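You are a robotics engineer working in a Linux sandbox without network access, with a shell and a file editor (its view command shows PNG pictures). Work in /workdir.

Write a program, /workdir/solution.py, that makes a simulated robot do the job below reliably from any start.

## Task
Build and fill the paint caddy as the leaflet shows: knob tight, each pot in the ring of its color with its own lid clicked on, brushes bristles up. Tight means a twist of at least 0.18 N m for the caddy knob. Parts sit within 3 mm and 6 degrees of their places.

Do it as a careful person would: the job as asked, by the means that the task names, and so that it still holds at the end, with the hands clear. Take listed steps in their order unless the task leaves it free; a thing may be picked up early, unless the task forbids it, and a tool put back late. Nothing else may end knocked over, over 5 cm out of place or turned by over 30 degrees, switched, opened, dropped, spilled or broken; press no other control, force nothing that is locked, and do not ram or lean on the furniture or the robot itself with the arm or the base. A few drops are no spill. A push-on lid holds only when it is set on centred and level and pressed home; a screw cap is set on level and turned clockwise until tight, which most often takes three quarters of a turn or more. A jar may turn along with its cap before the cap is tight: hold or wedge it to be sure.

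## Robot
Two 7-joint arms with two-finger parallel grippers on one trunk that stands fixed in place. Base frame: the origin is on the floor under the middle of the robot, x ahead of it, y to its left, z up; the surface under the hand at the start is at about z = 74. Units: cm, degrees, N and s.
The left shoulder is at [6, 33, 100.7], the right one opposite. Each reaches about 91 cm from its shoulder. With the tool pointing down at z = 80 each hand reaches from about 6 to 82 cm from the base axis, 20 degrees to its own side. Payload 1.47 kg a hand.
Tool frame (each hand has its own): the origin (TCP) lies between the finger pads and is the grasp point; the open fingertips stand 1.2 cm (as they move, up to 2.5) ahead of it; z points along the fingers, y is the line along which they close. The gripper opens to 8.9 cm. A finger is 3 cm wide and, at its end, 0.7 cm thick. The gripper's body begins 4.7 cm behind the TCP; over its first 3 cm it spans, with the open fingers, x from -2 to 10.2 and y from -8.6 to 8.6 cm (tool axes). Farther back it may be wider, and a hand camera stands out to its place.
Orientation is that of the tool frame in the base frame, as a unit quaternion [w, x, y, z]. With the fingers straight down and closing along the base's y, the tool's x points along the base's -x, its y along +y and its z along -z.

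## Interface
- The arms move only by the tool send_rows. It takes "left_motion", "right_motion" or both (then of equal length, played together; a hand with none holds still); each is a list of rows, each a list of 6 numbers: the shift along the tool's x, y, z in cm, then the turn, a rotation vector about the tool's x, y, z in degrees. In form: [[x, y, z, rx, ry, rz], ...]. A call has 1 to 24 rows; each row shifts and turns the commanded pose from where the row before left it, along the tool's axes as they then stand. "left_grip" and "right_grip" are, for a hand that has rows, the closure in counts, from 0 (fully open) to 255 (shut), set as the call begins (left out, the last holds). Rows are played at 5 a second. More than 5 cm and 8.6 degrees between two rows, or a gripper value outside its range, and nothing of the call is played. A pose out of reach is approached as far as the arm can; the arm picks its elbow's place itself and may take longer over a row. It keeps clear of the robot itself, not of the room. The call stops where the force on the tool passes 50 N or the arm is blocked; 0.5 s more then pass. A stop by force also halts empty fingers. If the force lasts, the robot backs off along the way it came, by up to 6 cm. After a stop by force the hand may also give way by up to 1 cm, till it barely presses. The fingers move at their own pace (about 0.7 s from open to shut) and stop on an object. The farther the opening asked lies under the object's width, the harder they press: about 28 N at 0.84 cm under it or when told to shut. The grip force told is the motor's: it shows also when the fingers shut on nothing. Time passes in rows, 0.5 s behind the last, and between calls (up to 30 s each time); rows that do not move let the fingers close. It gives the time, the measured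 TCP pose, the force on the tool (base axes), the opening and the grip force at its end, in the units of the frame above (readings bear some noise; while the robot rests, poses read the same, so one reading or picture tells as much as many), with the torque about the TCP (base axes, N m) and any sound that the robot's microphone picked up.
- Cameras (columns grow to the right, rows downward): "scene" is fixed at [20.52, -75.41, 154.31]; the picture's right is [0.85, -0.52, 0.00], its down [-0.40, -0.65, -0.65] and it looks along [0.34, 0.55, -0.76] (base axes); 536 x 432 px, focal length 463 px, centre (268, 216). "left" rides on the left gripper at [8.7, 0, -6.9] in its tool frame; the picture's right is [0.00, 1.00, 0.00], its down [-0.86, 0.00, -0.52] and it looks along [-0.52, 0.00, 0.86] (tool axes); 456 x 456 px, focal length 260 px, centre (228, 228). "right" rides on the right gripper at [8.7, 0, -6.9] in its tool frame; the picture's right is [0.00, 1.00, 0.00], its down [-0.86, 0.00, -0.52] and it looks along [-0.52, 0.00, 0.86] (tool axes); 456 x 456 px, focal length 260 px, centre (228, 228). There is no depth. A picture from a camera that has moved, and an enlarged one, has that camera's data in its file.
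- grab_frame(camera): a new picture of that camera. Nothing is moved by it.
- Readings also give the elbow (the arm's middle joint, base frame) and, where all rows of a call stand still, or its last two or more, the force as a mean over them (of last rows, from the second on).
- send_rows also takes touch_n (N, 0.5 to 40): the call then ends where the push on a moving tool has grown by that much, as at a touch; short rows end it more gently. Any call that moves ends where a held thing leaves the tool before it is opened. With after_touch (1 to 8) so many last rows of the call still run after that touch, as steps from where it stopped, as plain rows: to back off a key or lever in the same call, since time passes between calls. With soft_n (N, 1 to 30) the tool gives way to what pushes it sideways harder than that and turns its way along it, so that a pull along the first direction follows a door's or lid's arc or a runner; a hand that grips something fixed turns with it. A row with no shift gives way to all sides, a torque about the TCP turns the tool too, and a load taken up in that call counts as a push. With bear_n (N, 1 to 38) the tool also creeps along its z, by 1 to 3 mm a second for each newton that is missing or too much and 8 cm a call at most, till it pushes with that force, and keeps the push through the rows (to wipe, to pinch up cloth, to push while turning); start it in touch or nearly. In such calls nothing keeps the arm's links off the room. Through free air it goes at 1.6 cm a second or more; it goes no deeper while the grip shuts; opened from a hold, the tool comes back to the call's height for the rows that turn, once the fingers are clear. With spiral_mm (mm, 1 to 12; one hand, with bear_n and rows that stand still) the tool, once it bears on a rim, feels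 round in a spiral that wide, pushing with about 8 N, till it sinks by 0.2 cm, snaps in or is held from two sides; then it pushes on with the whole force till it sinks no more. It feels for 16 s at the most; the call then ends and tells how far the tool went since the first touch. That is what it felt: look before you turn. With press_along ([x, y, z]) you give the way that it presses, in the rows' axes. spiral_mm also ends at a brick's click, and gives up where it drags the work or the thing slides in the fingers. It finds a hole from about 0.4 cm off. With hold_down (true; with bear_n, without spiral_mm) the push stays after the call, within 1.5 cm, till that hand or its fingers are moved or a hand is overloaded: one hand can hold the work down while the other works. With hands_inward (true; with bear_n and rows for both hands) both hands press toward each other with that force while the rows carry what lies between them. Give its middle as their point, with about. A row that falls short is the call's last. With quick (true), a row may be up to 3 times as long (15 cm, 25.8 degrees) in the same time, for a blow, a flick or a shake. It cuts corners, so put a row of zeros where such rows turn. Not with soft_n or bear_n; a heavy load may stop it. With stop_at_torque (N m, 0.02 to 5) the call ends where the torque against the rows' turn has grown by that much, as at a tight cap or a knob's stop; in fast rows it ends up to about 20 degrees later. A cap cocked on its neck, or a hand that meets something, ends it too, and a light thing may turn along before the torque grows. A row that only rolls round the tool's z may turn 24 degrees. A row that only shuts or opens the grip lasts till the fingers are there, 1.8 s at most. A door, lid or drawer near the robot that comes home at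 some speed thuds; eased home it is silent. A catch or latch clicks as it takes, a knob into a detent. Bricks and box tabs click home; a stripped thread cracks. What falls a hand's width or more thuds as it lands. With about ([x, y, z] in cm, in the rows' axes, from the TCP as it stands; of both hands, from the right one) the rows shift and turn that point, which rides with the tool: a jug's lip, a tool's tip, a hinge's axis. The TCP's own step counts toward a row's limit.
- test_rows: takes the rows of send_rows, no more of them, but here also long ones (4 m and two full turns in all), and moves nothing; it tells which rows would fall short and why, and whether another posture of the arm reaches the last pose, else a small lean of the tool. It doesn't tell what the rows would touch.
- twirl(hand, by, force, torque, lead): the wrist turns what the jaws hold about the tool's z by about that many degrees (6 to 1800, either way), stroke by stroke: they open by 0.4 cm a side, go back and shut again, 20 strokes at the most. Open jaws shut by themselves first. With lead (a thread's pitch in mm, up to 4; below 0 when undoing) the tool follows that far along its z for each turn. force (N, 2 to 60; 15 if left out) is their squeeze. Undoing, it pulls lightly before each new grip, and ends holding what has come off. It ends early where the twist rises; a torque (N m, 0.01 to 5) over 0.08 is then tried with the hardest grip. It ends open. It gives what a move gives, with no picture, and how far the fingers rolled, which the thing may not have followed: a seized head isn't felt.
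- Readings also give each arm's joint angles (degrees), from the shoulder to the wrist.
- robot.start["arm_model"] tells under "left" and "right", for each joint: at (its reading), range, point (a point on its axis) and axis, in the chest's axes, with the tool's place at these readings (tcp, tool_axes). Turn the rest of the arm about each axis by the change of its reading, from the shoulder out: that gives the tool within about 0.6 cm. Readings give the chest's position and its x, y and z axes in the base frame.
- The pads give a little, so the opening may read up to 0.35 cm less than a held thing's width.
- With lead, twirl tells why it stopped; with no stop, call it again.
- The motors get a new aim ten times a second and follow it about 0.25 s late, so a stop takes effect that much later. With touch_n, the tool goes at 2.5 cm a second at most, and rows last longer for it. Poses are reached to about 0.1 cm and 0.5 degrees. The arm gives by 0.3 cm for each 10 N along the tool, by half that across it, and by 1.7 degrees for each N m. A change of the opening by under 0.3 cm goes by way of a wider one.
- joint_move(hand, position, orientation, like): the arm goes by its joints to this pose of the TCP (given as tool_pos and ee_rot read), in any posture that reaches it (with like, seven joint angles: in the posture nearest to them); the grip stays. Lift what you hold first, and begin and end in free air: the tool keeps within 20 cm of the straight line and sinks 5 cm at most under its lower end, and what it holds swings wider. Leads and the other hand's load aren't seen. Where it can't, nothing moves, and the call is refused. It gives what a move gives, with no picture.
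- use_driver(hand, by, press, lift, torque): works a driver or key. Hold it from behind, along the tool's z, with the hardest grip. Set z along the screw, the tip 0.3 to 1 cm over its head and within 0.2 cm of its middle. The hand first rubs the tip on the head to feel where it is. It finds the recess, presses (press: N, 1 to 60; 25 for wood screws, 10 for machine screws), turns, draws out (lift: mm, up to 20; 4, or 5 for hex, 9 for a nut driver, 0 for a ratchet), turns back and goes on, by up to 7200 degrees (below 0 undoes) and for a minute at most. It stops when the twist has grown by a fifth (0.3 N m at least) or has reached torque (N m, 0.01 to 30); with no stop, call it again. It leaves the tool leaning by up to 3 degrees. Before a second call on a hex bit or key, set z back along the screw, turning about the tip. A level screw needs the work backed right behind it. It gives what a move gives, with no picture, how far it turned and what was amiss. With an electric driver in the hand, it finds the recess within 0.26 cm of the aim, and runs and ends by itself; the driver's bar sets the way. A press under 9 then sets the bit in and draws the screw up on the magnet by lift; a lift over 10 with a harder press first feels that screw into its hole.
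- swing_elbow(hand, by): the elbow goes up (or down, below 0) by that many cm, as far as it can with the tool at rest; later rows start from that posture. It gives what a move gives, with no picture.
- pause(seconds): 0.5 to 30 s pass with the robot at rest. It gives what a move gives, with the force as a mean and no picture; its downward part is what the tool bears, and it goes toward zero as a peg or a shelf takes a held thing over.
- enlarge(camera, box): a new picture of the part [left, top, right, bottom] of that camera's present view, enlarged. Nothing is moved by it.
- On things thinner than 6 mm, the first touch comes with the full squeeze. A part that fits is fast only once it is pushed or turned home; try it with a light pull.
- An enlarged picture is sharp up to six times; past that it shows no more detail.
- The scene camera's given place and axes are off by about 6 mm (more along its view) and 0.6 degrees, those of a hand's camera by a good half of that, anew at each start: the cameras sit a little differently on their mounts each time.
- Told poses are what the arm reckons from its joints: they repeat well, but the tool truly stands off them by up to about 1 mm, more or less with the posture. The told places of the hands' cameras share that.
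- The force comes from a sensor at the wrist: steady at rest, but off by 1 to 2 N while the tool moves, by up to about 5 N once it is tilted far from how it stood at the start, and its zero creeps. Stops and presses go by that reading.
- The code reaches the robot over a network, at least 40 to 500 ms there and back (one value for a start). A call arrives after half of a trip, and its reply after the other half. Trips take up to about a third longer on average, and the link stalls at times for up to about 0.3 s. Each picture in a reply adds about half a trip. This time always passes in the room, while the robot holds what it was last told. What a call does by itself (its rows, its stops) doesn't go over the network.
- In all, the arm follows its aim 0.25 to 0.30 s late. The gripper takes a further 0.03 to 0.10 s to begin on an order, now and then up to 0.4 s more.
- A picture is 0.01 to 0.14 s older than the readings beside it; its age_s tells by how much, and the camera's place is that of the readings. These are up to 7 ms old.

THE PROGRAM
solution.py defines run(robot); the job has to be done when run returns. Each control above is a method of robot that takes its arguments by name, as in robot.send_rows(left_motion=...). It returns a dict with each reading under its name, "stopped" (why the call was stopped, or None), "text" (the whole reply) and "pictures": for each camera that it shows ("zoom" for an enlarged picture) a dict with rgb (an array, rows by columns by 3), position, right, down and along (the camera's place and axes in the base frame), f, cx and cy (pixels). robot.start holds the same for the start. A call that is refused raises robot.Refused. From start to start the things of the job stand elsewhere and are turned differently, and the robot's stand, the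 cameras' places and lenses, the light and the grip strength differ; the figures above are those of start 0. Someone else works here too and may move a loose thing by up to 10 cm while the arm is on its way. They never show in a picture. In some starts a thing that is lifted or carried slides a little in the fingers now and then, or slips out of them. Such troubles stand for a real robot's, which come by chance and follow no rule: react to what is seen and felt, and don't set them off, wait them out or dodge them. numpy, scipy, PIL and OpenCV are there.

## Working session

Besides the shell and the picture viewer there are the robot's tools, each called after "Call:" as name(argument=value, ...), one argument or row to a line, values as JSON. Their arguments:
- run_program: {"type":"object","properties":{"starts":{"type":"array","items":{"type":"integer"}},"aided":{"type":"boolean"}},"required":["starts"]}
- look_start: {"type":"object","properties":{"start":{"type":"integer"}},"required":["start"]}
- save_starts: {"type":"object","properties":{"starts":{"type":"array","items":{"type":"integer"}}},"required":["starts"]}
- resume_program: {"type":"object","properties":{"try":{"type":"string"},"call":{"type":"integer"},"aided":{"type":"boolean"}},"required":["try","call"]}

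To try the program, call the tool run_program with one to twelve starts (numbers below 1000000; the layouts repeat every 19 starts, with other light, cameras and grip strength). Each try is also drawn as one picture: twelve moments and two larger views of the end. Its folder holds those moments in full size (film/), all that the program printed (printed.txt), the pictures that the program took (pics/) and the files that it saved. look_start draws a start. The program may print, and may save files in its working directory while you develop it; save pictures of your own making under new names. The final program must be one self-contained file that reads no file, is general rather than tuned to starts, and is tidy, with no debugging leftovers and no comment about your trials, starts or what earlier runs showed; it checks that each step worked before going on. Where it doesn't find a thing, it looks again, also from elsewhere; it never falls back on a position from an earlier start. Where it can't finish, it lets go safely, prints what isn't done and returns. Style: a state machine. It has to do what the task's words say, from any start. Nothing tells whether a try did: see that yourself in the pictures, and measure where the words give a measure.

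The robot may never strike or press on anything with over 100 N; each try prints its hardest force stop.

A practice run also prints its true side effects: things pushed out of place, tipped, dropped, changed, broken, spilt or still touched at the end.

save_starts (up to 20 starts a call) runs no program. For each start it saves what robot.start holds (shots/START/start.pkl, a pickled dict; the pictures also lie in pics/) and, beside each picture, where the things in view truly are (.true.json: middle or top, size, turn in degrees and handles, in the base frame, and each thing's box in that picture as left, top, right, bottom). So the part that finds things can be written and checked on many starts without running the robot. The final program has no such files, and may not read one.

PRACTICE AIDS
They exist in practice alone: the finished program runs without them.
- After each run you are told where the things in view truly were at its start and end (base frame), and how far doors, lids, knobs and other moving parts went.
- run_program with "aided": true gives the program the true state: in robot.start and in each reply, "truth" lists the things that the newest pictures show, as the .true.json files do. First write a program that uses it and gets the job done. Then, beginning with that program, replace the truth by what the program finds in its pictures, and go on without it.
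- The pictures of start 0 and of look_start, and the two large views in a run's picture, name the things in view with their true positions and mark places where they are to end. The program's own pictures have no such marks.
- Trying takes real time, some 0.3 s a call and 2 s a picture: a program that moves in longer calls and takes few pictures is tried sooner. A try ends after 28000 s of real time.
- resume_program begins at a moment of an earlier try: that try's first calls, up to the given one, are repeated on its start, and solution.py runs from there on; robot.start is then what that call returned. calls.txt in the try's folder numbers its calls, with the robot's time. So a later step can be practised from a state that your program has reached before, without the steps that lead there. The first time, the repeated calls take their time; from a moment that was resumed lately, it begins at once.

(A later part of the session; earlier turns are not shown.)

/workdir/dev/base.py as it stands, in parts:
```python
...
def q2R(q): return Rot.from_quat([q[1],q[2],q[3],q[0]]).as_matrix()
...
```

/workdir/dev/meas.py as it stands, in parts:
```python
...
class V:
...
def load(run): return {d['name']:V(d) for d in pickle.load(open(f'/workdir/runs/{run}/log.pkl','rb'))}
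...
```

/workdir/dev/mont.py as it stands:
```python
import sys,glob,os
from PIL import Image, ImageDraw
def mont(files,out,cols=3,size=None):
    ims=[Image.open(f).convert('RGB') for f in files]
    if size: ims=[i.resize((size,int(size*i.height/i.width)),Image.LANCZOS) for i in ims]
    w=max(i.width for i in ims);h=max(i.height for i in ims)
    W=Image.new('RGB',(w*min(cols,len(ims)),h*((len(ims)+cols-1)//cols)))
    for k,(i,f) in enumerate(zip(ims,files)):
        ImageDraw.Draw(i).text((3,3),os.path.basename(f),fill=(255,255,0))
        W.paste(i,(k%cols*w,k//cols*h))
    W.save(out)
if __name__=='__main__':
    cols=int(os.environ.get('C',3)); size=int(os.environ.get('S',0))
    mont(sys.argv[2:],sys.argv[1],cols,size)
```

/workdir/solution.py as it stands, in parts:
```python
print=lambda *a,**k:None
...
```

Call:
run_program(
  starts=[4,5,6,7,8,9,10,11,13,14,15,17],
)

```text
start 4: the program ran to its end; ended at 32 s after 25 calls; force stops 0; side effects: none; picture: runs/011_start4/film.png
truly, at the start (base frame, cm): caddy base middle [57.0, 3.0, 81.0], turned -90.0 degrees; red paint pot middle [54.2, 19.9, 75.9], turned 28.0 degrees; orange paint pot middle [51.2, 41.2, 75.9], turned -146.0 degrees; yellow paint pot middle [63.1, 33.9, 75.9], turned 179.0 degrees; green paint pot middle [33.1, 33.0, 75.9], turned 127.0 degrees; blue paint pot middle [42.0, 24.5, 75.9], turned -92.0 degrees; purple paint pot middle [61.4, 26.8, 75.9], turned -89.0 degrees; spacer tube middle [67.2, 44.1, 76.6], turned -176.0 degrees; brush holder middle [83.7, 30.4, 74.9], turned -141.0 degrees; carrying grip middle [42.3, 11.4, 76.0], turned -141.0 degrees; chubby brush middle [64.7, -16.2, 83.1], turned 94.0 degrees; chubby brush middle [65.1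, -21.7, 83.1], turned 164.0 degrees; chubby brush middle [65.6, -27.2, 83.1], turned -126.0 degrees; chubby brush middle [66.0, -32.6, 83.1], turned -56.0 degrees; red pot lid middle [72.4, -0.5, 74.6], turned -24.0 degrees; orange pot lid middle [74.7, -30.9, 74.6], turned 48.0 degrees
truly, at the end (base frame, cm): caddy base middle [57.0, 3.0, 81.0], turned -90.0 degrees; red paint pot middle [54.2, 19.9, 75.9], turned 28.0 degrees; orange paint pot middle [51.2, 41.2, 75.9], turned -146.0 degrees; yellow paint pot middle [63.1, 33.9, 75.9], turned 179.0 degrees; blue paint pot middle [42.0, 24.5, 75.9], turned -92.0 degrees; purple paint pot middle [61.4, 26.8, 75.9], turned -89.0 degrees; spacer tube middle [67.2, 44.1, 76.6], turned -176.0 degrees; brush holder middle [83.7, 30.4, 74.9], turned -141.0 degrees; carrying grip middle [42.3, 11.4, 76.0], turned -141.0 degrees; chubby brush middle [64.7, -16.2, 83.1], turned 94.0 degrees; chubby brush middle [65.1, -21.7, 83.1], turned 164.0 degrees; chubby brush middle [65.6, -27.2, 83.1], turned -126.0 degrees; chubby brush middle [66.0, -32.6, 83.1], turned -56.0 degrees; red pot lid middle [72.4, -0.5, 74.6], turned -24.0 degrees; orange pot lid middle [74.7, -30.9, 74.6], turned 48.0 degrees; yellow pot lid middle [45.4, -28.9, 74.6], turned 80.0 degrees

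start 5: the program ran to its end; ended at 31 s after 25 calls; force stops 0; side effects: none; picture: runs/011_start5/film.png
truly, at the start (base frame, cm): caddy base middle [62.2, 0.8, 81.0], turned 5.0 degrees; red paint pot middle [61.8, 20.8, 75.9], turned -101.0 degrees; orange paint pot middle [38.4, 12.4, 75.9], turned -64.0 degrees; yellow paint pot middle [68.0, 16.2, 75.9], turned 14.0 degrees; green paint pot middle [53.6, 16.4, 75.9], turned 175.0 degrees; blue paint pot middle [29.8, 16.7, 75.9], turned -178.0 degrees; purple paint pot middle [61.7, 27.1, 75.9], turned 123.0 degrees; spacer tube middle [76.9, 34.4, 76.6], turned -90.0 degrees; brush holder middle [58.1, 43.3, 74.9], turned -80.0 degrees; carrying grip middle [45.4, 5.7, 76.0], turned -118.0 degrees; chubby brush middle [65.2, -18.1, 83.1], turned 92.0 degrees; chubby brush middle [65.5, -23.6, 83.1], turned 162.0 degrees; chubby brush middle [65.7, -29.1, 83.1], turned -128.0 degrees; chubby brush middle [65.9, -34.6, 83.1], turned -58.0 degrees; red pot lid middle [53.2, -15.3, 74.6], turned 92.0 degrees; orange pot lid middle [54.6, -22.3, 74.6], turned -169.0 degrees
truly, at the end (base frame, cm): caddy base middle [62.2, 0.8, 81.0], turned 5.0 degrees; red paint pot middle [61.8, 20.8, 75.9], turned -101.0 degrees; orange paint pot middle [38.4, 12.4, 75.9], turned -64.0 degrees; yellow paint pot middle [68.0, 16.2, 75.9], turned 14.0 degrees; green paint pot middle [53.6, 16.4, 75.9], turned 175.0 degrees; blue paint pot middle [29.8, 16.7, 75.9], turned -178.0 degrees; purple paint pot middle [61.7, 27.1, 75.9], turned 123.0 degrees; spacer tube middle [76.9, 34.4, 76.6], turned -90.0 degrees; brush holder middle [58.1, 43.3, 74.9], turned -80.0 degrees; carrying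 grip middle [45.4, 5.7, 76.0], turned -118.0 degrees; chubby brush middle [65.2, -18.1, 83.1], turned 92.0 degrees; chubby brush middle [65.5, -23.6, 83.1], turned 162.0 degrees; chubby brush middle [65.7, -29.1, 83.1], turned -128.0 degrees; chubby brush middle [65.9, -34.6, 83.1], turned -58.0 degrees; red pot lid middle [53.2, -15.3, 74.6], turned 92.0 degrees; orange pot lid middle [54.6, -22.3, 74.6], turned -169.0 degrees

start 6: the program ran to its end; ended at 33 s after 25 calls; force stops 0; side effects: none; picture: runs/011_start6/film.png
truly, at the start (base frame, cm): caddy base middle [60.2, -11.1, 81.0], turned -82.0 degrees; red paint pot middle [53.9, 5.4, 75.9], turned -41.0 degrees; orange paint pot middle [79.2, 18.0, 75.9], turned 134.0 degrees; yellow paint pot middle [51.6, 28.3, 75.9], turned -7.0 degrees; green paint pot middle [48.3, 13.4, 75.9], turned -76.0 degrees; blue paint pot middle [64.6, 31.3, 75.9], turned 88.0 degrees; purple paint pot middle [40.0, 25.8, 75.9], turned 157.0 degrees; spacer tube middle [39.7, -13.2, 76.6], turned 113.0 degrees; brush holder middle [39.2, 11.7, 74.9], turned -147.0 degrees; carrying grip middle [57.2, 24.6, 76.0], turned 87.0 degrees; chubby brush middle [64.0, -27.4, 83.1], turned 88.0 degrees; chubby brush middle [63.8, -32.9, 83.1], turned 158.0 degrees; chubby brush middle [63.6, -38.4, 83.1], turned -132.0 degrees; chubby brush middle [63.4, -43.9, 83.1], turned -62.0 degrees; red pot lid middle [42.4, -24.3, 74.6], turned -77.0 degrees; orange pot lid middle [75.6, -43.5, 74.6], turned -59.0 degrees
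truly, at the end (base frame, cm): caddy base middle [60.2, -11.1, 81.0], turned -82.0 degrees; red paint pot middle [53.9, 5.4, 75.9], turned -41.0 degrees; orange paint pot middle [79.2, 18.0, 75.9], turned 134.0 degrees; yellow paint pot middle [51.6, 28.3, 75.9], turned -7.0 degrees; green paint pot middle [48.3, 13.4, 75.9], turned -76.0 degrees; blue paint pot middle [64.6, 31.3, 75.9], turned 88.0 degrees; purple paint pot middle [40.0, 25.8, 75.9], turned 157.0 degrees; spacer tube middle [39.7, -13.2, 76.6], turned 113.0 degrees; brush holder middle [39.2, 11.7, 74.9], turned -147.0 degrees; carrying grip middle [57.2, 24.6, 76.0], turned 87.0 degrees; chubby brush middle [64.0, -27.4, 83.1], turned 88.0 degrees; chubby brush middle [63.8, -32.9, 83.1], turned 158.0 degrees; chubby brush middle [63.6, -38.4, 83.1], turned -132.0 degrees; chubby brush middle [63.4, -43.9, 83.1], turned -62.0 degrees; red pot lid middle [42.4, -24.3, 74.6], turned -77.0 degrees; orange pot lid middle [75.6, -43.5, 74.6], turned -59.0 degrees

start 7: the program ran to its end; ended at 23 s after 25 calls; force stops 0; side effects: none; picture: runs/011_start7/film.png
truly, at the start (base frame, cm): caddy base middle [60.8, 1.7, 81.0], turned -87.0 degrees; red paint pot middle [63.4, 51.9, 75.9], turned -102.0 degrees; orange paint pot middle [44.9, 36.7, 75.9], turned -150.0 degrees; yellow paint pot middle [51.8, 43.3, 75.9], turned -127.0 degrees; green paint pot middle [59.7, 24.0, 75.9], turned -17.0 degrees; blue paint pot middle [44.1, 6.7, 75.9], turned -36.0 degrees; purple paint pot middle [40.3, 18.5, 75.9], turned -151.0 degrees; spacer tube middle [49.2, 26.1, 76.6], turned 81.0 degrees; brush holder middle [71.3, 19.0, 74.9], turned -106.0 degrees; carrying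 grip middle [67.7, 27.6, 76.0], turned -51.0 degrees; chubby brush middle [63.3, -17.0, 83.1], turned 91.0 degrees; chubby brush middle [63.4, -22.5, 83.1], turned 161.0 degrees; chubby brush middle [63.5, -28.0, 83.1], turned -129.0 degrees; chubby brush middle [63.6, -33.5, 83.1], turned -59.0 degrees; red pot lid middle [41.2, -31.9, 74.6], turned 29.0 degrees; orange pot lid middle [79.3, -35.1, 74.6], turned -54.0 degrees
truly, at the end (base frame, cm): caddy base middle [60.8, 1.7, 81.0], turned -87.0 degrees; red paint pot middle [63.4, 51.9, 75.9], turned -102.0 degrees; orange paint pot middle [44.9, 36.7, 75.9], turned -150.0 degrees; yellow paint pot middle [51.8, 43.3, 75.9], turned -127.0 degrees; green paint pot middle [59.7, 24.0, 75.9], turned -17.0 degrees; blue paint pot middle [44.1, 6.7, 75.9], turned -36.0 degrees; purple paint pot middle [40.3, 18.5, 75.9], turned -151.0 degrees; spacer tube middle [49.2, 26.1, 76.6], turned 81.0 degrees; brush holder middle [71.3, 19.0, 74.9], turned -106.0 degrees; carrying grip middle [67.7, 27.6, 76.0], turned -51.0 degrees; chubby brush middle [63.3, -17.0, 83.1], turned 91.0 degrees; chubby brush middle [63.4, -22.5, 83.1], turned 161.0 degrees; chubby brush middle [63.5, -28.0, 83.1], turned -129.0 degrees; chubby brush middle [63.6, -33.5, 83.1], turned -59.0 degrees; red pot lid middle [41.2, -31.9, 74.6], turned 29.0 degrees; orange pot lid middle [79.3, -35.1, 74.6], turned -54.0 degrees

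start 8: the program ran to its end; ended at 28 s after 25 calls; force stops 0; side effects: none; picture: runs/011_start8/film.png
truly, at the start (base frame, cm): caddy base middle [62.0, 3.0, 81.0], turned -90.0 degrees; red paint pot middle [70.7, 36.4, 75.9], turned 163.0 degrees; orange paint pot middle [58.2, 29.0, 75.9], turned -101.0 degrees; yellow paint pot middle [60.9, 18.2, 75.9], turned -129.0 degrees; green paint pot middle [73.5, 47.1, 75.9], turned -121.0 degrees; blue paint pot middle [57.8, 35.5, 75.9], turned -39.0 degrees; purple paint pot middle [41.2, 26.7, 75.9], turned -143.0 degrees; spacer tube middle [35.3, 34.4, 76.6], turned 74.0 degrees; brush holder middle [51.7, 44.8, 74.9], turned 21.0 degrees; carrying grip middle [71.5, 29.1, 76.0], turned 49.0 degrees; chubby brush middle [68.8, -14.2, 83.1], turned 91.0 degrees; chubby brush middle [68.8, -19.7, 83.1], turned 161.0 degrees; chubby brush middle [68.9, -25.2, 83.1], turned -129.0 degrees; chubby brush middle [68.9, -30.7, 83.1], turned -59.0 degrees; red pot lid middle [54.7, -22.5, 74.6], turned 55.0 degrees; orange pot lid middle [42.6, -11.6, 74.6], turned -172.0 degrees
truly, at the end (base frame, cm): caddy base middle [62.0, 3.0, 81.0], turned -90.0 degrees; red paint pot middle [70.7, 36.4, 75.9], turned 163.0 degrees; orange paint pot middle [58.2, 29.0, 75.9], turned -101.0 degrees; yellow paint pot middle [60.9, 18.2, 75.9], turned -129.0 degrees; green paint pot middle [73.5, 47.1, 75.9], turned -121.0 degrees; blue paint pot middle [57.8, 35.5, 75.9], turned -39.0 degrees; purple paint pot middle [41.2, 26.7, 75.9], turned -143.0 degrees; spacer tube middle [35.3, 34.4, 76.6], turned 74.0 degrees; brush holder middle [51.7, 44.8, 74.9], turned 21.0 degrees; carrying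 grip middle [71.5, 29.1, 76.0], turned 49.0 degrees; chubby brush middle [68.8, -14.2, 83.1], turned 91.0 degrees; chubby brush middle [68.8, -19.7, 83.1], turned 161.0 degrees; chubby brush middle [68.9, -25.2, 83.1], turned -129.0 degrees; chubby brush middle [68.9, -30.7, 83.1], turned -59.0 degrees; red pot lid middle [54.7, -22.5, 74.6], turned 55.0 degrees; orange pot lid middle [42.6, -11.6, 74.6], turned -172.0 degrees

start 9: the program ran to its end; ended at 25 s after 25 calls; force stops 0; side effects: none; picture: runs/011_start9/film.png
truly, at the start (base frame, cm): caddy base middle [57.0, -7.0, 81.0], turned -90.0 degrees; red paint pot middle [59.4, 17.5, 75.9], turned 140.0 degrees; orange paint pot middle [78.5, 19.5, 75.9], turned 4.0 degrees; yellow paint pot middle [61.2, 8.0, 75.9], turned -115.0 degrees; green paint pot middle [80.2, 31.7, 75.9], turned -142.0 degrees; blue paint pot middle [34.4, 6.8, 75.9], turned 167.0 degrees; purple paint pot middle [37.1, 22.7, 75.9], turned -89.0 degrees; spacer tube middle [73.3, 4.4, 76.6], turned 73.0 degrees; brush holder middle [68.5, 32.1, 74.9], turned -101.0 degrees; carrying grip middle [48.8, 31.6, 76.0], turned 29.0 degrees; chubby brush middle [58.3, -25.3, 83.1], turned 102.0 degrees; chubby brush middle [59.4, -30.7, 83.1], turned 172.0 degrees; chubby brush middle [60.5, -36.1, 83.1], turned -118.0 degrees; chubby brush middle [61.7, -41.5, 83.1], turned -48.0 degrees; red pot lid middle [46.9, -43.0, 74.6], turned -157.0 degrees; orange pot lid middle [48.2, -26.3, 74.6], turned -135.0 degrees
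truly, at the end (base frame, cm): caddy base middle [57.0, -7.0, 81.0], turned -90.0 degrees; red paint pot middle [59.4, 17.5, 75.9], turned 140.0 degrees; orange paint pot middle [78.5, 19.5, 75.9], turned 4.0 degrees; yellow paint pot middle [61.2, 8.0, 75.9], turned -115.0 degrees; green paint pot middle [80.2, 31.7, 75.9], turned -142.0 degrees; blue paint pot middle [34.4, 6.8, 75.9], turned 167.0 degrees; purple paint pot middle [37.1, 22.7, 75.9], turned -89.0 degrees; spacer tube middle [73.3, 4.4, 76.6], turned 73.0 degrees; brush holder middle [68.5, 32.1, 74.9], turned -101.0 degrees; carrying grip middle [48.8, 31.6, 76.0], turned 29.0 degrees; chubby brush middle [58.3, -25.3, 83.1], turned 102.0 degrees; chubby brush middle [59.4, -30.7, 83.1], turned 172.0 degrees; chubby brush middle [60.5, -36.1, 83.1], turned -118.0 degrees; chubby brush middle [61.7, -41.5, 83.1], turned -48.0 degrees; red pot lid middle [46.9, -43.0, 74.6], turned -157.0 degrees; orange pot lid middle [48.2, -26.3, 74.6], turned -135.0 degrees

start 10: the program ran to its end; ended at 29 s after 25 calls; force stops 0; side effects: none; picture: runs/011_start10/film.png
truly, at the start (base frame, cm): caddy base middle [58.4, -7.9, 81.0], turned -93.0 degrees; red paint pot middle [45.0, 7.6, 75.9], turned -34.0 degrees; orange paint pot middle [38.2, 2.5, 75.9], turned -138.0 degrees; yellow paint pot middle [63.9, 10.1, 75.9], turned 67.0 degrees; green paint pot middle [67.1, 28.4, 75.9], turned -55.0 degrees; blue paint pot middle [53.0, 27.1, 75.9], turned 122.0 degrees; purple paint pot middle [59.6, 35.0, 75.9], turned -59.0 degrees; spacer tube middle [40.1, 16.9, 76.6], turned 69.0 degrees; brush holder middle [62.1, 20.8, 74.9], turned 178.0 degrees; carrying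 grip middle [40.2, 36.6, 76.0], turned 56.0 degrees; chubby brush middle [62.1, -25.6, 83.1], turned 95.0 degrees; chubby brush middle [62.5, -31.1, 83.1], turned 165.0 degrees; chubby brush middle [63.0, -36.6, 83.1], turned -125.0 degrees; chubby brush middle [63.4, -42.1, 83.1], turned -55.0 degrees; red pot lid middle [36.2, -31.3, 74.6], turned -105.0 degrees; orange pot lid middle [71.2, -26.3, 74.6], turned -60.0 degrees
truly, at the end (base frame, cm): caddy base middle [58.4, -7.9, 81.0], turned -93.0 degrees; red paint pot middle [45.0, 7.6, 75.9], turned -34.0 degrees; orange paint pot middle [38.2, 2.5, 75.9], turned -138.0 degrees; yellow paint pot middle [63.9, 10.1, 75.9], turned 67.0 degrees; green paint pot middle [67.1, 28.4, 75.9], turned -55.0 degrees; blue paint pot middle [53.0, 27.1, 75.9], turned 122.0 degrees; purple paint pot middle [59.6, 35.0, 75.9], turned -59.0 degrees; spacer tube middle [40.1, 16.9, 76.6], turned 69.0 degrees; brush holder middle [62.1, 20.8, 74.9], turned 178.0 degrees; carrying grip middle [40.2, 36.6, 76.0], turned 56.0 degrees; chubby brush middle [62.1, -25.6, 83.1], turned 95.0 degrees; chubby brush middle [62.5, -31.1, 83.1], turned 165.0 degrees; chubby brush middle [63.0, -36.6, 83.1], turned -125.0 degrees; chubby brush middle [63.4, -42.1, 83.1], turned -55.0 degrees; red pot lid middle [36.2, -31.3, 74.6], turned -105.0 degrees; orange pot lid middle [71.2, -26.3, 74.6], turned -60.0 degrees

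start 11: the program ran to its end; ended at 30 s after 25 calls; force stops 0; side effects: none; picture: runs/011_start11/film.png
truly, at the start (base frame, cm): caddy base middle [61.6, 0.9, 81.0], turned -91.0 degrees; red paint pot middle [75.9, 6.8, 75.9], turned -23.0 degrees; orange paint pot middle [75.3, 18.6, 75.9], turned 122.0 degrees; yellow paint pot middle [66.4, 35.0, 75.9], turned 57.0 degrees; green paint pot middle [86.7, 25.9, 75.9], turned 67.0 degrees; blue paint pot middle [37.8, 0.3, 75.9], turned 47.0 degrees; purple paint pot middle [43.4, 21.1, 75.9], turned -51.0 degrees; spacer tube middle [44.6, 1.6, 76.6], turned 158.0 degrees; brush holder middle [58.6, 25.2, 74.9], turned -168.0 degrees; carrying grip middle [77.4, -8.7, 76.0], turned -135.0 degrees; chubby brush middle [70.0, -19.7, 83.1], turned 90.0 degrees; chubby brush middle [70.0, -25.3, 83.1], turned 160.0 degrees; chubby brush middle [70.0, -30.8, 83.1], turned -130.0 degrees; chubby brush middle [70.0, -36.3, 83.1], turned -60.0 degrees; red pot lid middle [66.4, -44.3, 74.6], turned -130.0 degrees; orange pot lid middle [74.1, -43.4, 74.6], turned 76.0 degrees
truly, at the end (base frame, cm): caddy base middle [61.6, 0.9, 81.0], turned -91.0 degrees; red paint pot middle [75.9, 6.8, 75.9], turned -23.0 degrees; orange paint pot middle [75.3, 18.6, 75.9], turned 122.0 degrees; yellow paint pot middle [66.4, 35.0, 75.9], turned 57.0 degrees; green paint pot middle [86.7, 25.9, 75.9], turned 67.0 degrees; blue paint pot middle [37.8, 0.3, 75.9], turned 47.0 degrees; purple paint pot middle [43.4, 21.1, 75.9], turned -51.0 degrees; spacer tube middle [44.6, 1.6, 76.6], turned 158.0 degrees; brush holder middle [58.6, 25.2, 74.9], turned -168.0 degrees; carrying grip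 middle [77.4, -8.7, 76.0], turned -135.0 degrees; chubby brush middle [70.0, -19.7, 83.1], turned 90.0 degrees; chubby brush middle [70.0, -25.3, 83.1], turned 160.0 degrees; chubby brush middle [70.0, -30.8, 83.1], turned -130.0 degrees; chubby brush middle [70.0, -36.3, 83.1], turned -60.0 degrees; red pot lid middle [66.4, -44.3, 74.6], turned -130.0 degrees; orange pot lid middle [74.1, -43.4, 74.6], turned 76.0 degrees

start 13: the program ran to its end; ended at 27 s after 25 calls; force stops 0; side effects: none; picture: runs/011_start13/film.png
truly, at the start (base frame, cm): caddy base middle [55.3, -10.2, 81.0], turned -89.0 degrees; red paint pot middle [70.1, 4.6, 75.9], turned -67.0 degrees; orange paint pot middle [55.4, 22.2, 75.9], turned 51.0 degrees; yellow paint pot middle [57.7, 36.2, 75.9], turned 49.0 degrees; green paint pot middle [80.1, 28.3, 75.9], turned 128.0 degrees; blue paint pot middle [54.0, 5.0, 75.9], turned -78.0 degrees; purple paint pot middle [55.2, 13.8, 75.9], turned -150.0 degrees; spacer tube middle [66.9, 21.4, 76.6], turned 174.0 degrees; brush holder middle [38.2, 16.3, 74.9], turned -68.0 degrees; carrying grip middle [40.7, 29.4, 76.0], turned -90.0 degrees; chubby brush middle [66.0, -28.4, 83.1], turned 91.0 degrees; chubby brush middle [66.1, -33.9, 83.1], turned 161.0 degrees; chubby brush middle [66.3, -39.4, 83.1], turned -129.0 degrees; chubby brush middle [66.4, -44.9, 83.1], turned -59.0 degrees; red pot lid middle [46.1, -50.1, 74.6], turned -157.0 degrees; orange pot lid middle [50.2, -41.8, 74.6], turned 39.0 degrees
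truly, at the end (base frame, cm): caddy base middle [55.3, -10.2, 81.0], turned -89.0 degrees; red paint pot middle [70.1, 4.6, 75.9], turned -67.0 degrees; orange paint pot middle [55.4, 22.2, 75.9], turned 51.0 degrees; yellow paint pot middle [57.7, 36.2, 75.9], turned 49.0 degrees; green paint pot middle [80.1, 28.3, 75.9], turned 128.0 degrees; blue paint pot middle [54.0, 5.0, 75.9], turned -78.0 degrees; purple paint pot middle [55.2, 13.8, 75.9], turned -150.0 degrees; spacer tube middle [66.9, 21.4, 76.6], turned 174.0 degrees; brush holder middle [38.2, 16.3, 74.9], turned -68.0 degrees; carrying grip middle [40.7, 29.4, 76.0], turned -90.0 degrees; chubby brush middle [66.0, -28.4, 83.1], turned 91.0 degrees; chubby brush middle [66.1, -33.9, 83.1], turned 161.0 degrees; chubby brush middle [66.3, -39.4, 83.1], turned -129.0 degrees; chubby brush middle [66.4, -44.9, 83.1], turned -59.0 degrees; red pot lid middle [46.1, -50.1, 74.6], turned -157.0 degrees; orange pot lid middle [50.2, -41.8, 74.6], turned 39.0 degrees

start 14: the program ran to its end; ended at 27 s after 25 calls; force stops 0; side effects: none; picture: runs/011_start14/film.png
truly, at the start (base frame, cm): caddy base middle [63.7, -3.1, 81.0], turned 79.0 degrees; red paint pot middle [76.2, 24.9, 75.9], turned 48.0 degrees; orange paint pot middle [48.0, -20.2, 75.9], turned 123.0 degrees; yellow paint pot middle [46.5, 14.0, 75.9], turned 173.0 degrees; green paint pot middle [54.5, 44.6, 75.9], turned 7.0 degrees; blue paint pot middle [56.3, 34.0, 75.9], turned -147.0 degrees; purple paint pot middle [70.7, 37.4, 75.9], turned -84.0 degrees; spacer tube middle [77.5, 12.8, 76.6], turned 167.0 degrees; brush holder middle [65.9, 22.2, 74.9], turned -110.0 degrees; carrying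 grip middle [66.3, 30.6, 76.0], turned 28.0 degrees; chubby brush middle [69.9, -24.4, 83.1], turned 80.0 degrees; chubby brush middle [68.9, -29.8, 83.1], turned 150.0 degrees; chubby brush middle [67.9, -35.3, 83.1], turned -140.0 degrees; chubby brush middle [66.9, -40.7, 83.1], turned -70.0 degrees; red pot lid middle [49.4, -39.9, 74.6], turned 151.0 degrees; orange pot lid middle [52.0, -29.6, 74.6], turned -52.0 degrees
truly, at the end (base frame, cm): caddy base middle [63.7, -3.1, 81.0], turned 79.0 degrees; red paint pot middle [76.2, 24.9, 75.9], turned 48.0 degrees; orange paint pot middle [48.0, -20.2, 75.9], turned 123.0 degrees; yellow paint pot middle [46.5, 14.0, 75.9], turned 173.0 degrees; green paint pot middle [54.5, 44.6, 75.9], turned 7.0 degrees; blue paint pot middle [56.3, 34.0, 75.9], turned -147.0 degrees; purple paint pot middle [70.7, 37.4, 75.9], turned -84.0 degrees; spacer tube middle [77.5, 12.8, 76.6], turned 167.0 degrees; brush holder middle [65.9, 22.2, 74.9], turned -110.0 degrees; carrying grip middle [66.3, 30.6, 76.0], turned 28.0 degrees; chubby brush middle [69.9, -24.4, 83.1], turned 80.0 degrees; chubby brush middle [68.9, -29.8, 83.1], turned 150.0 degrees; chubby brush middle [67.9, -35.3, 83.1], turned -140.0 degrees; chubby brush middle [66.9, -40.7, 83.1], turned -70.0 degrees; red pot lid middle [49.4, -39.9, 74.6], turned 151.0 degrees; orange pot lid middle [52.0, -29.6, 74.6], turned -52.0 degrees

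start 15: the program ran to its end; ended at 28 s after 25 calls; force stops 0; side effects: none; picture: runs/011_start15/film.png
truly, at the start (base frame, cm): caddy base middle [67.3, -6.7, 81.0], turned -89.0 degrees; red paint pot middle [60.4, 19.4, 75.9], turned -113.0 degrees; orange paint pot middle [51.5, 3.5, 75.9], turned 154.0 degrees; yellow paint pot middle [89.5, 18.2, 75.9], turned 24.0 degrees; green paint pot middle [48.4, 30.1, 75.9], turned 119.0 degrees; blue paint pot middle [75.3, 20.1, 75.9], turned 73.0 degrees; purple paint pot middle [45.3, 13.1, 75.9], turned -54.0 degrees; spacer tube middle [83.4, -10.7, 76.6], turned 41.0 degrees; brush holder middle [73.2, 37.8, 74.9], turned 71.0 degrees; carrying grip middle [68.6, 7.7, 76.0], turned 119.0 degrees; chubby brush middle [70.3, -24.4, 83.1], turned 106.0 degrees; chubby brush middle [71.8, -29.7, 83.1], turned 176.0 degrees; chubby brush middle [73.3, -35.0, 83.1], turned -114.0 degrees; chubby brush middle [74.8, -40.3, 83.1], turned -44.0 degrees; red pot lid middle [43.4, -31.4, 74.6], turned -1.0 degrees; orange pot lid middle [84.4, -37.0, 74.6], turned 103.0 degrees
truly, at the end (base frame, cm): caddy base middle [67.3, -6.7, 81.0], turned -89.0 degrees; red paint pot middle [60.4, 19.4, 75.9], turned -113.0 degrees; orange paint pot middle [51.5, 3.5, 75.9], turned 154.0 degrees; yellow paint pot middle [89.5, 18.2, 75.9], turned 24.0 degrees; green paint pot middle [48.4, 30.1, 75.9], turned 119.0 degrees; blue paint pot middle [75.3, 20.1, 75.9], turned 73.0 degrees; purple paint pot middle [45.3, 13.1, 75.9], turned -54.0 degrees; spacer tube middle [83.4, -10.7, 76.6], turned 41.0 degrees; brush holder middle [73.2, 37.8, 74.9], turned 71.0 degrees; carrying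 grip middle [68.6, 7.7, 76.0], turned 119.0 degrees; chubby brush middle [70.3, -24.4, 83.1], turned 106.0 degrees; chubby brush middle [71.8, -29.7, 83.1], turned 176.0 degrees; chubby brush middle [73.3, -35.0, 83.1], turned -114.0 degrees; chubby brush middle [74.8, -40.3, 83.1], turned -44.0 degrees; red pot lid middle [43.4, -31.4, 74.6], turned -1.0 degrees; orange pot lid middle [84.4, -37.0, 74.6], turned 103.0 degrees

start 17: the program ran to its end; ended at 27 s after 25 calls; force stops 0; side effects: none; picture: runs/011_start17/film.png
truly, at the start (base frame, cm): caddy base middle [66.3, -11.3, 81.0], turned 0.0 degrees; red paint pot middle [60.4, 7.1, 75.9], turned 142.0 degrees; orange paint pot middle [79.2, 28.7, 75.9], turned 83.0 degrees; yellow paint pot middle [78.9, 4.8, 75.9], turned 156.0 degrees; green paint pot middle [45.0, 5.6, 75.9], turned 49.0 degrees; blue paint pot middle [68.1, 12.6, 75.9], turned 99.0 degrees; purple paint pot middle [53.8, 23.6, 75.9], turned -98.0 degrees; spacer tube middle [54.7, 5.5, 76.6], turned 61.0 degrees; brush holder middle [66.7, 23.0, 74.9], turned 13.0 degrees; carrying grip middle [39.1, 15.8, 76.0], turned -68.0 degrees; chubby brush middle [66.7, -35.5, 83.1], turned 98.0 degrees; chubby brush middle [67.4, -40.9, 83.1], turned 168.0 degrees; chubby brush middle [68.1, -46.4, 83.1], turned -122.0 degrees; chubby brush middle [68.9, -51.8, 83.1], turned -52.0 degrees; red pot lid middle [34.0, -27.5, 74.6], turned -111.0 degrees; orange pot lid middle [53.6, -34.3, 74.6], turned -3.0 degrees
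truly, at the end (base frame, cm): caddy base middle [66.3, -11.3, 81.0], turned 0.0 degrees; red paint pot middle [60.4, 7.1, 75.9], turned 142.0 degrees; orange paint pot middle [79.2, 28.7, 75.9], turned 83.0 degrees; yellow paint pot middle [78.9, 4.8, 75.9], turned 156.0 degrees; green paint pot middle [45.0, 5.6, 75.9], turned 49.0 degrees; blue paint pot middle [68.1, 12.6, 75.9], turned 99.0 degrees; purple paint pot middle [53.8, 23.6, 75.9], turned -98.0 degrees; spacer tube middle [54.7, 5.5, 76.6], turned 61.0 degrees; brush holder middle [66.7, 23.0, 74.9], turned 13.0 degrees; carrying grip middle [39.1, 15.8, 76.0], turned -68.0 degrees; chubby brush middle [66.7, -35.5, 83.1], turned 98.0 degrees; chubby brush middle [67.4, -40.9, 83.1], turned 168.0 degrees; chubby brush middle [68.1, -46.4, 83.1], turned -122.0 degrees; chubby brush middle [68.9, -51.8, 83.1], turned -52.0 degrees; red pot lid middle [34.0, -27.5, 74.6], turned -111.0 degrees; orange pot lid middle [53.6, -34.3, 74.6], turned -3.0 degrees
```

```bash
cd /workdir; ls runs
```

```text
002_start12
003_start12
004_start12
005_start12
006_start12
007_start12
008_start12
009_start12
010_start0
010_start1
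010_start2
010_start3
011_start10
011_start11
011_start13
011_start14
011_start15
011_start17
011_start4
011_start5
011_start6
011_start7
011_start8
011_start9
```

```bash
cd /workdir && C=6 S=330 python3 dev/mont.py /tmp/a.png $(for s in 4 5 6 7 8 9 10 11 13 14 15 17; do echo runs/011_start$s/z_left1.png runs/011_start$s/z_right1.png; done)
```

```text
(no output)
```

View /tmp/a.png

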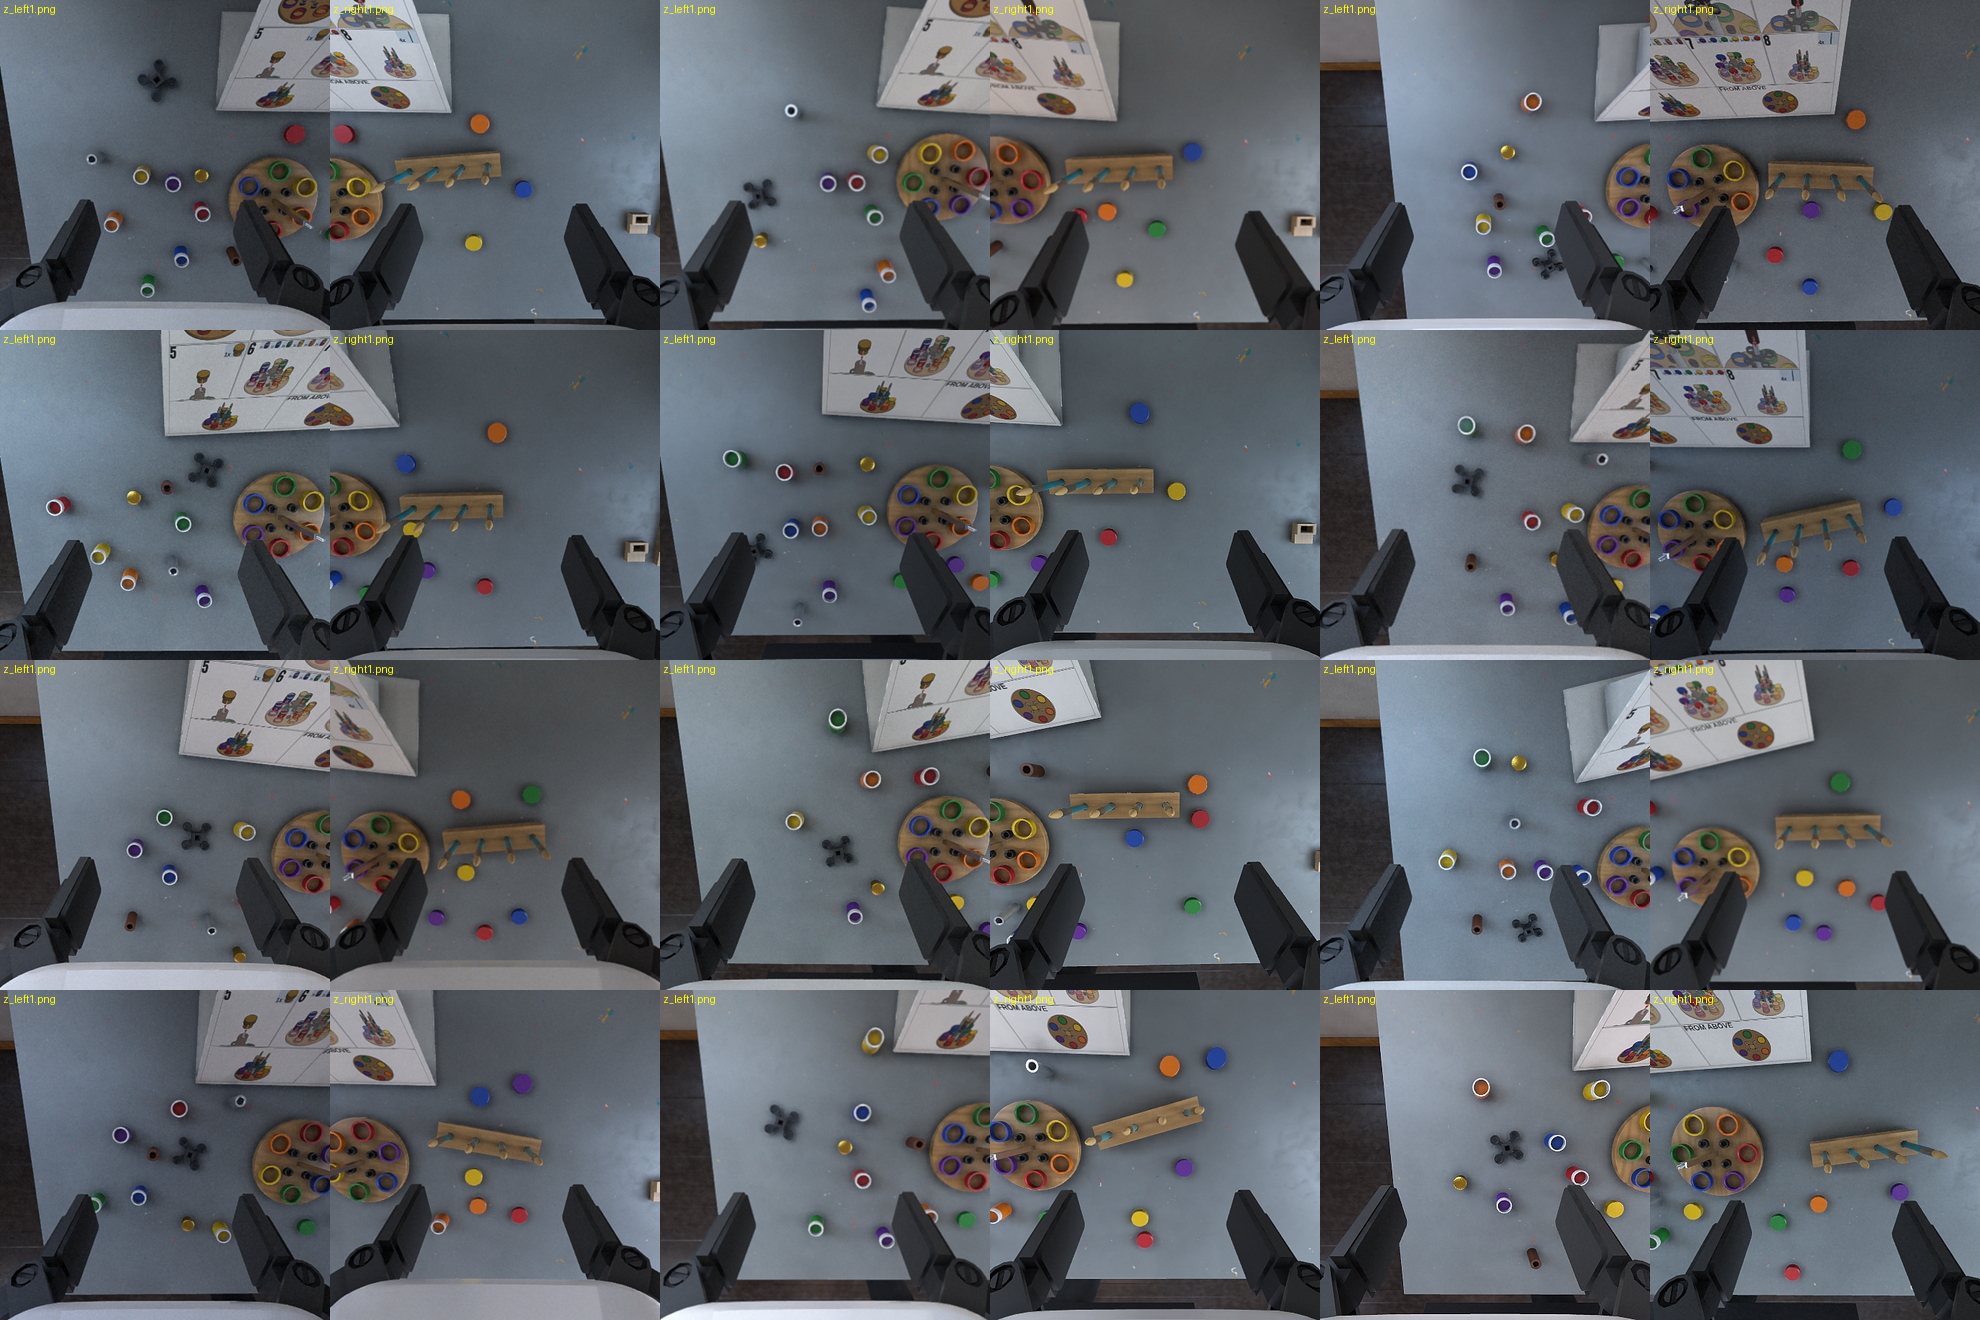

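```bash
cd /workdir && python3 - <<'E'
import sys,glob; sys.path.insert(0,'dev')
from meas import *
al=np.array([-0.5179,0,0.8554]); dn=np.array([-0.8554,0,-0.5179])
M=np.array([[0,1,0],dn,al]).T
u,_,vt=np.linalg.svd(M); M=u@vt
for i in range(19):
    s=pickle.load(open(f'shots/{i}/start.pkl','rb'))
    o=f'{i:2d}'
    for h in('left','right'):
        v=V(s['pictures'][h]); p=np.array(s[h+'_tool_pos']); R=q2R(s[h+'_ee_rot'])
        o+=f"  {np.round(R.T@(v.pos-p),2)} {np.round(np.degrees(Rot.from_matrix(M.T@R.T@v.A).as_rotvec()),2)} f {v.f} {v.cx} {v.cy}"
    print(o)
E
C=6 S=330 python3 dev/mont.py /tmp/a.png $(for s in 4 5 6 10 14 15; do echo runs/011_start$s/z_left0.png; done) $(for s in 4 5 6 10 14 15; do echo shots/$s/pics/000_left.png; done)
```

```text
 0  [ 8.54 -0.11 -7.03] [-0.   -0.02  0.09] f 259.8 228.0 228.0  [ 8.77 -0.   -6.88] [ 0.01 -0.02  0.03] f 259.8 228.0 228.0
 1  [ 8.73  0.15 -7.  ] [ 0.15 -0.01  0.1 ] f 259.8 228.0 228.0  [ 8.59 -0.04 -6.92] [ 0.13 -0.03  0.06] f 259.8 228.0 228.0
 2  [ 8.77 -0.03 -6.99] [ 0.08  0.1  -0.04] f 259.8 228.0 228.0  [ 8.64  0.04 -6.91] [0.07 0.05 0.03] f 259.8 228.0 228.0
 3  [ 8.74 -0.12 -7.  ] [0.09 0.01 0.  ] f 259.8 228.0 228.0  [ 8.7   0.09 -6.92] [ 0.14 -0.12 -0.03] f 259.8 228.0 228.0
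 4  [ 8.77 -0.12 -7.01] [0.1  0.04 0.03] f 259.8 228.0 228.0  [ 8.69  0.1  -6.9 ] [ 0.03 -0.03  0.01] f 259.8 228.0 228.0
 5  [ 8.77  0.02 -6.97] [0.04 0.05 0.02] f 259.8 228.0 228.0  [ 8.6   0.02 -6.9 ] [0.11 0.03 0.02] f 259.8 228.0 228.0
 6  [ 8.74 -0.06 -7.01] [ 0.17 -0.05  0.05] f 259.8 228.0 228.0  [ 8.67  0.08 -6.92] [0.15 0.04 0.13] f 259.8 228.0 228.0
 7  [ 8.73 -0.15 -6.98] [0.14 0.1  0.03] f 259.8 228.0 228.0  [ 8.72  0.08 -6.89] [0.12 0.04 0.01] f 259.8 228.0 228.0
 8  [ 8.59  0.06 -6.98] [ 0.14 -0.    0.09] f 259.8 228.0 228.0  [ 8.69 -0.07 -6.92] [ 0.11 -0.03 -0.05] f 259.8 228.0 228.0
 9  [ 8.58 -0.15 -7.02] [ 0.15 -0.01 -0.03] f 259.8 228.0 228.0  [ 8.73  0.04 -6.91] [0.18 0.02 0.1 ] f 259.8 228.0 228.0
10  [ 8.55 -0.   -7.  ] [0.12 0.01 0.05] f 259.8 228.0 228.0  [ 8.69 -0.07 -6.93] [0.17 0.01 0.03] f 259.8 228.0 228.0
11  [ 8.59  0.07 -6.99] [ 0.02  0.03 -0.  ] f 259.8 228.0 228.0  [ 8.66 -0.06 -6.91] [-0.    0.05 -0.02] f 259.8 228.0 228.0
12  [ 8.84  0.11 -7.  ] [ 0.15 -0.08 -0.04] f 259.8 228.0 228.0  [ 8.6   0.01 -6.91] [ 0.14 -0.12 -0.06] f 259.8 228.0 228.0
13  [ 8.81 -0.07 -7.01] [ 0.04 -0.03 -0.05] f 259.8 228.0 228.0  [ 8.64  0.09 -6.94] [ 0.15  0.07 -0.05] f 259.8 228.0 228.0
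14  [ 8.56 -0.08 -6.96] [ 0.1   0.05 -0.03] f 259.8 228.0 228.0  [ 8.62 -0.03 -6.71] [ 0.09  0.09 -0.02] f 259.8 228.0 228.0
15  [ 8.81  0.02 -7.03] [0.01 0.13 0.  ] f 259.8 228.0 228.0  [ 8.6   0.05 -6.92] [-0.05  0.05  0.02] f 259.8 228.0 228.0
16  [ 8.54  0.1  -7.02] [-0.05  0.04  0.06] f 259.8 228.0 228.0  [ 8.68 -0.1  -6.9 ] [-0.    0.02  0.03] f 259.8 228.0 228.0
17  [ 8.71 -0.15 -6.98] [ 0.07 -0.09  0.18] f 259.8 228.0 228.0  [ 8.73  0.09 -6.92] [ 0.11 -0.13  0.15] f 259.8 228.0 228.0
18  [ 8.68  0.09 -7.  ] [0.05 0.03 0.01] f 259.8 228.0 228.0  [ 8.64 -0.06 -6.9 ] [0.05 0.01 0.08] f 259.8 228.0 228.0
```

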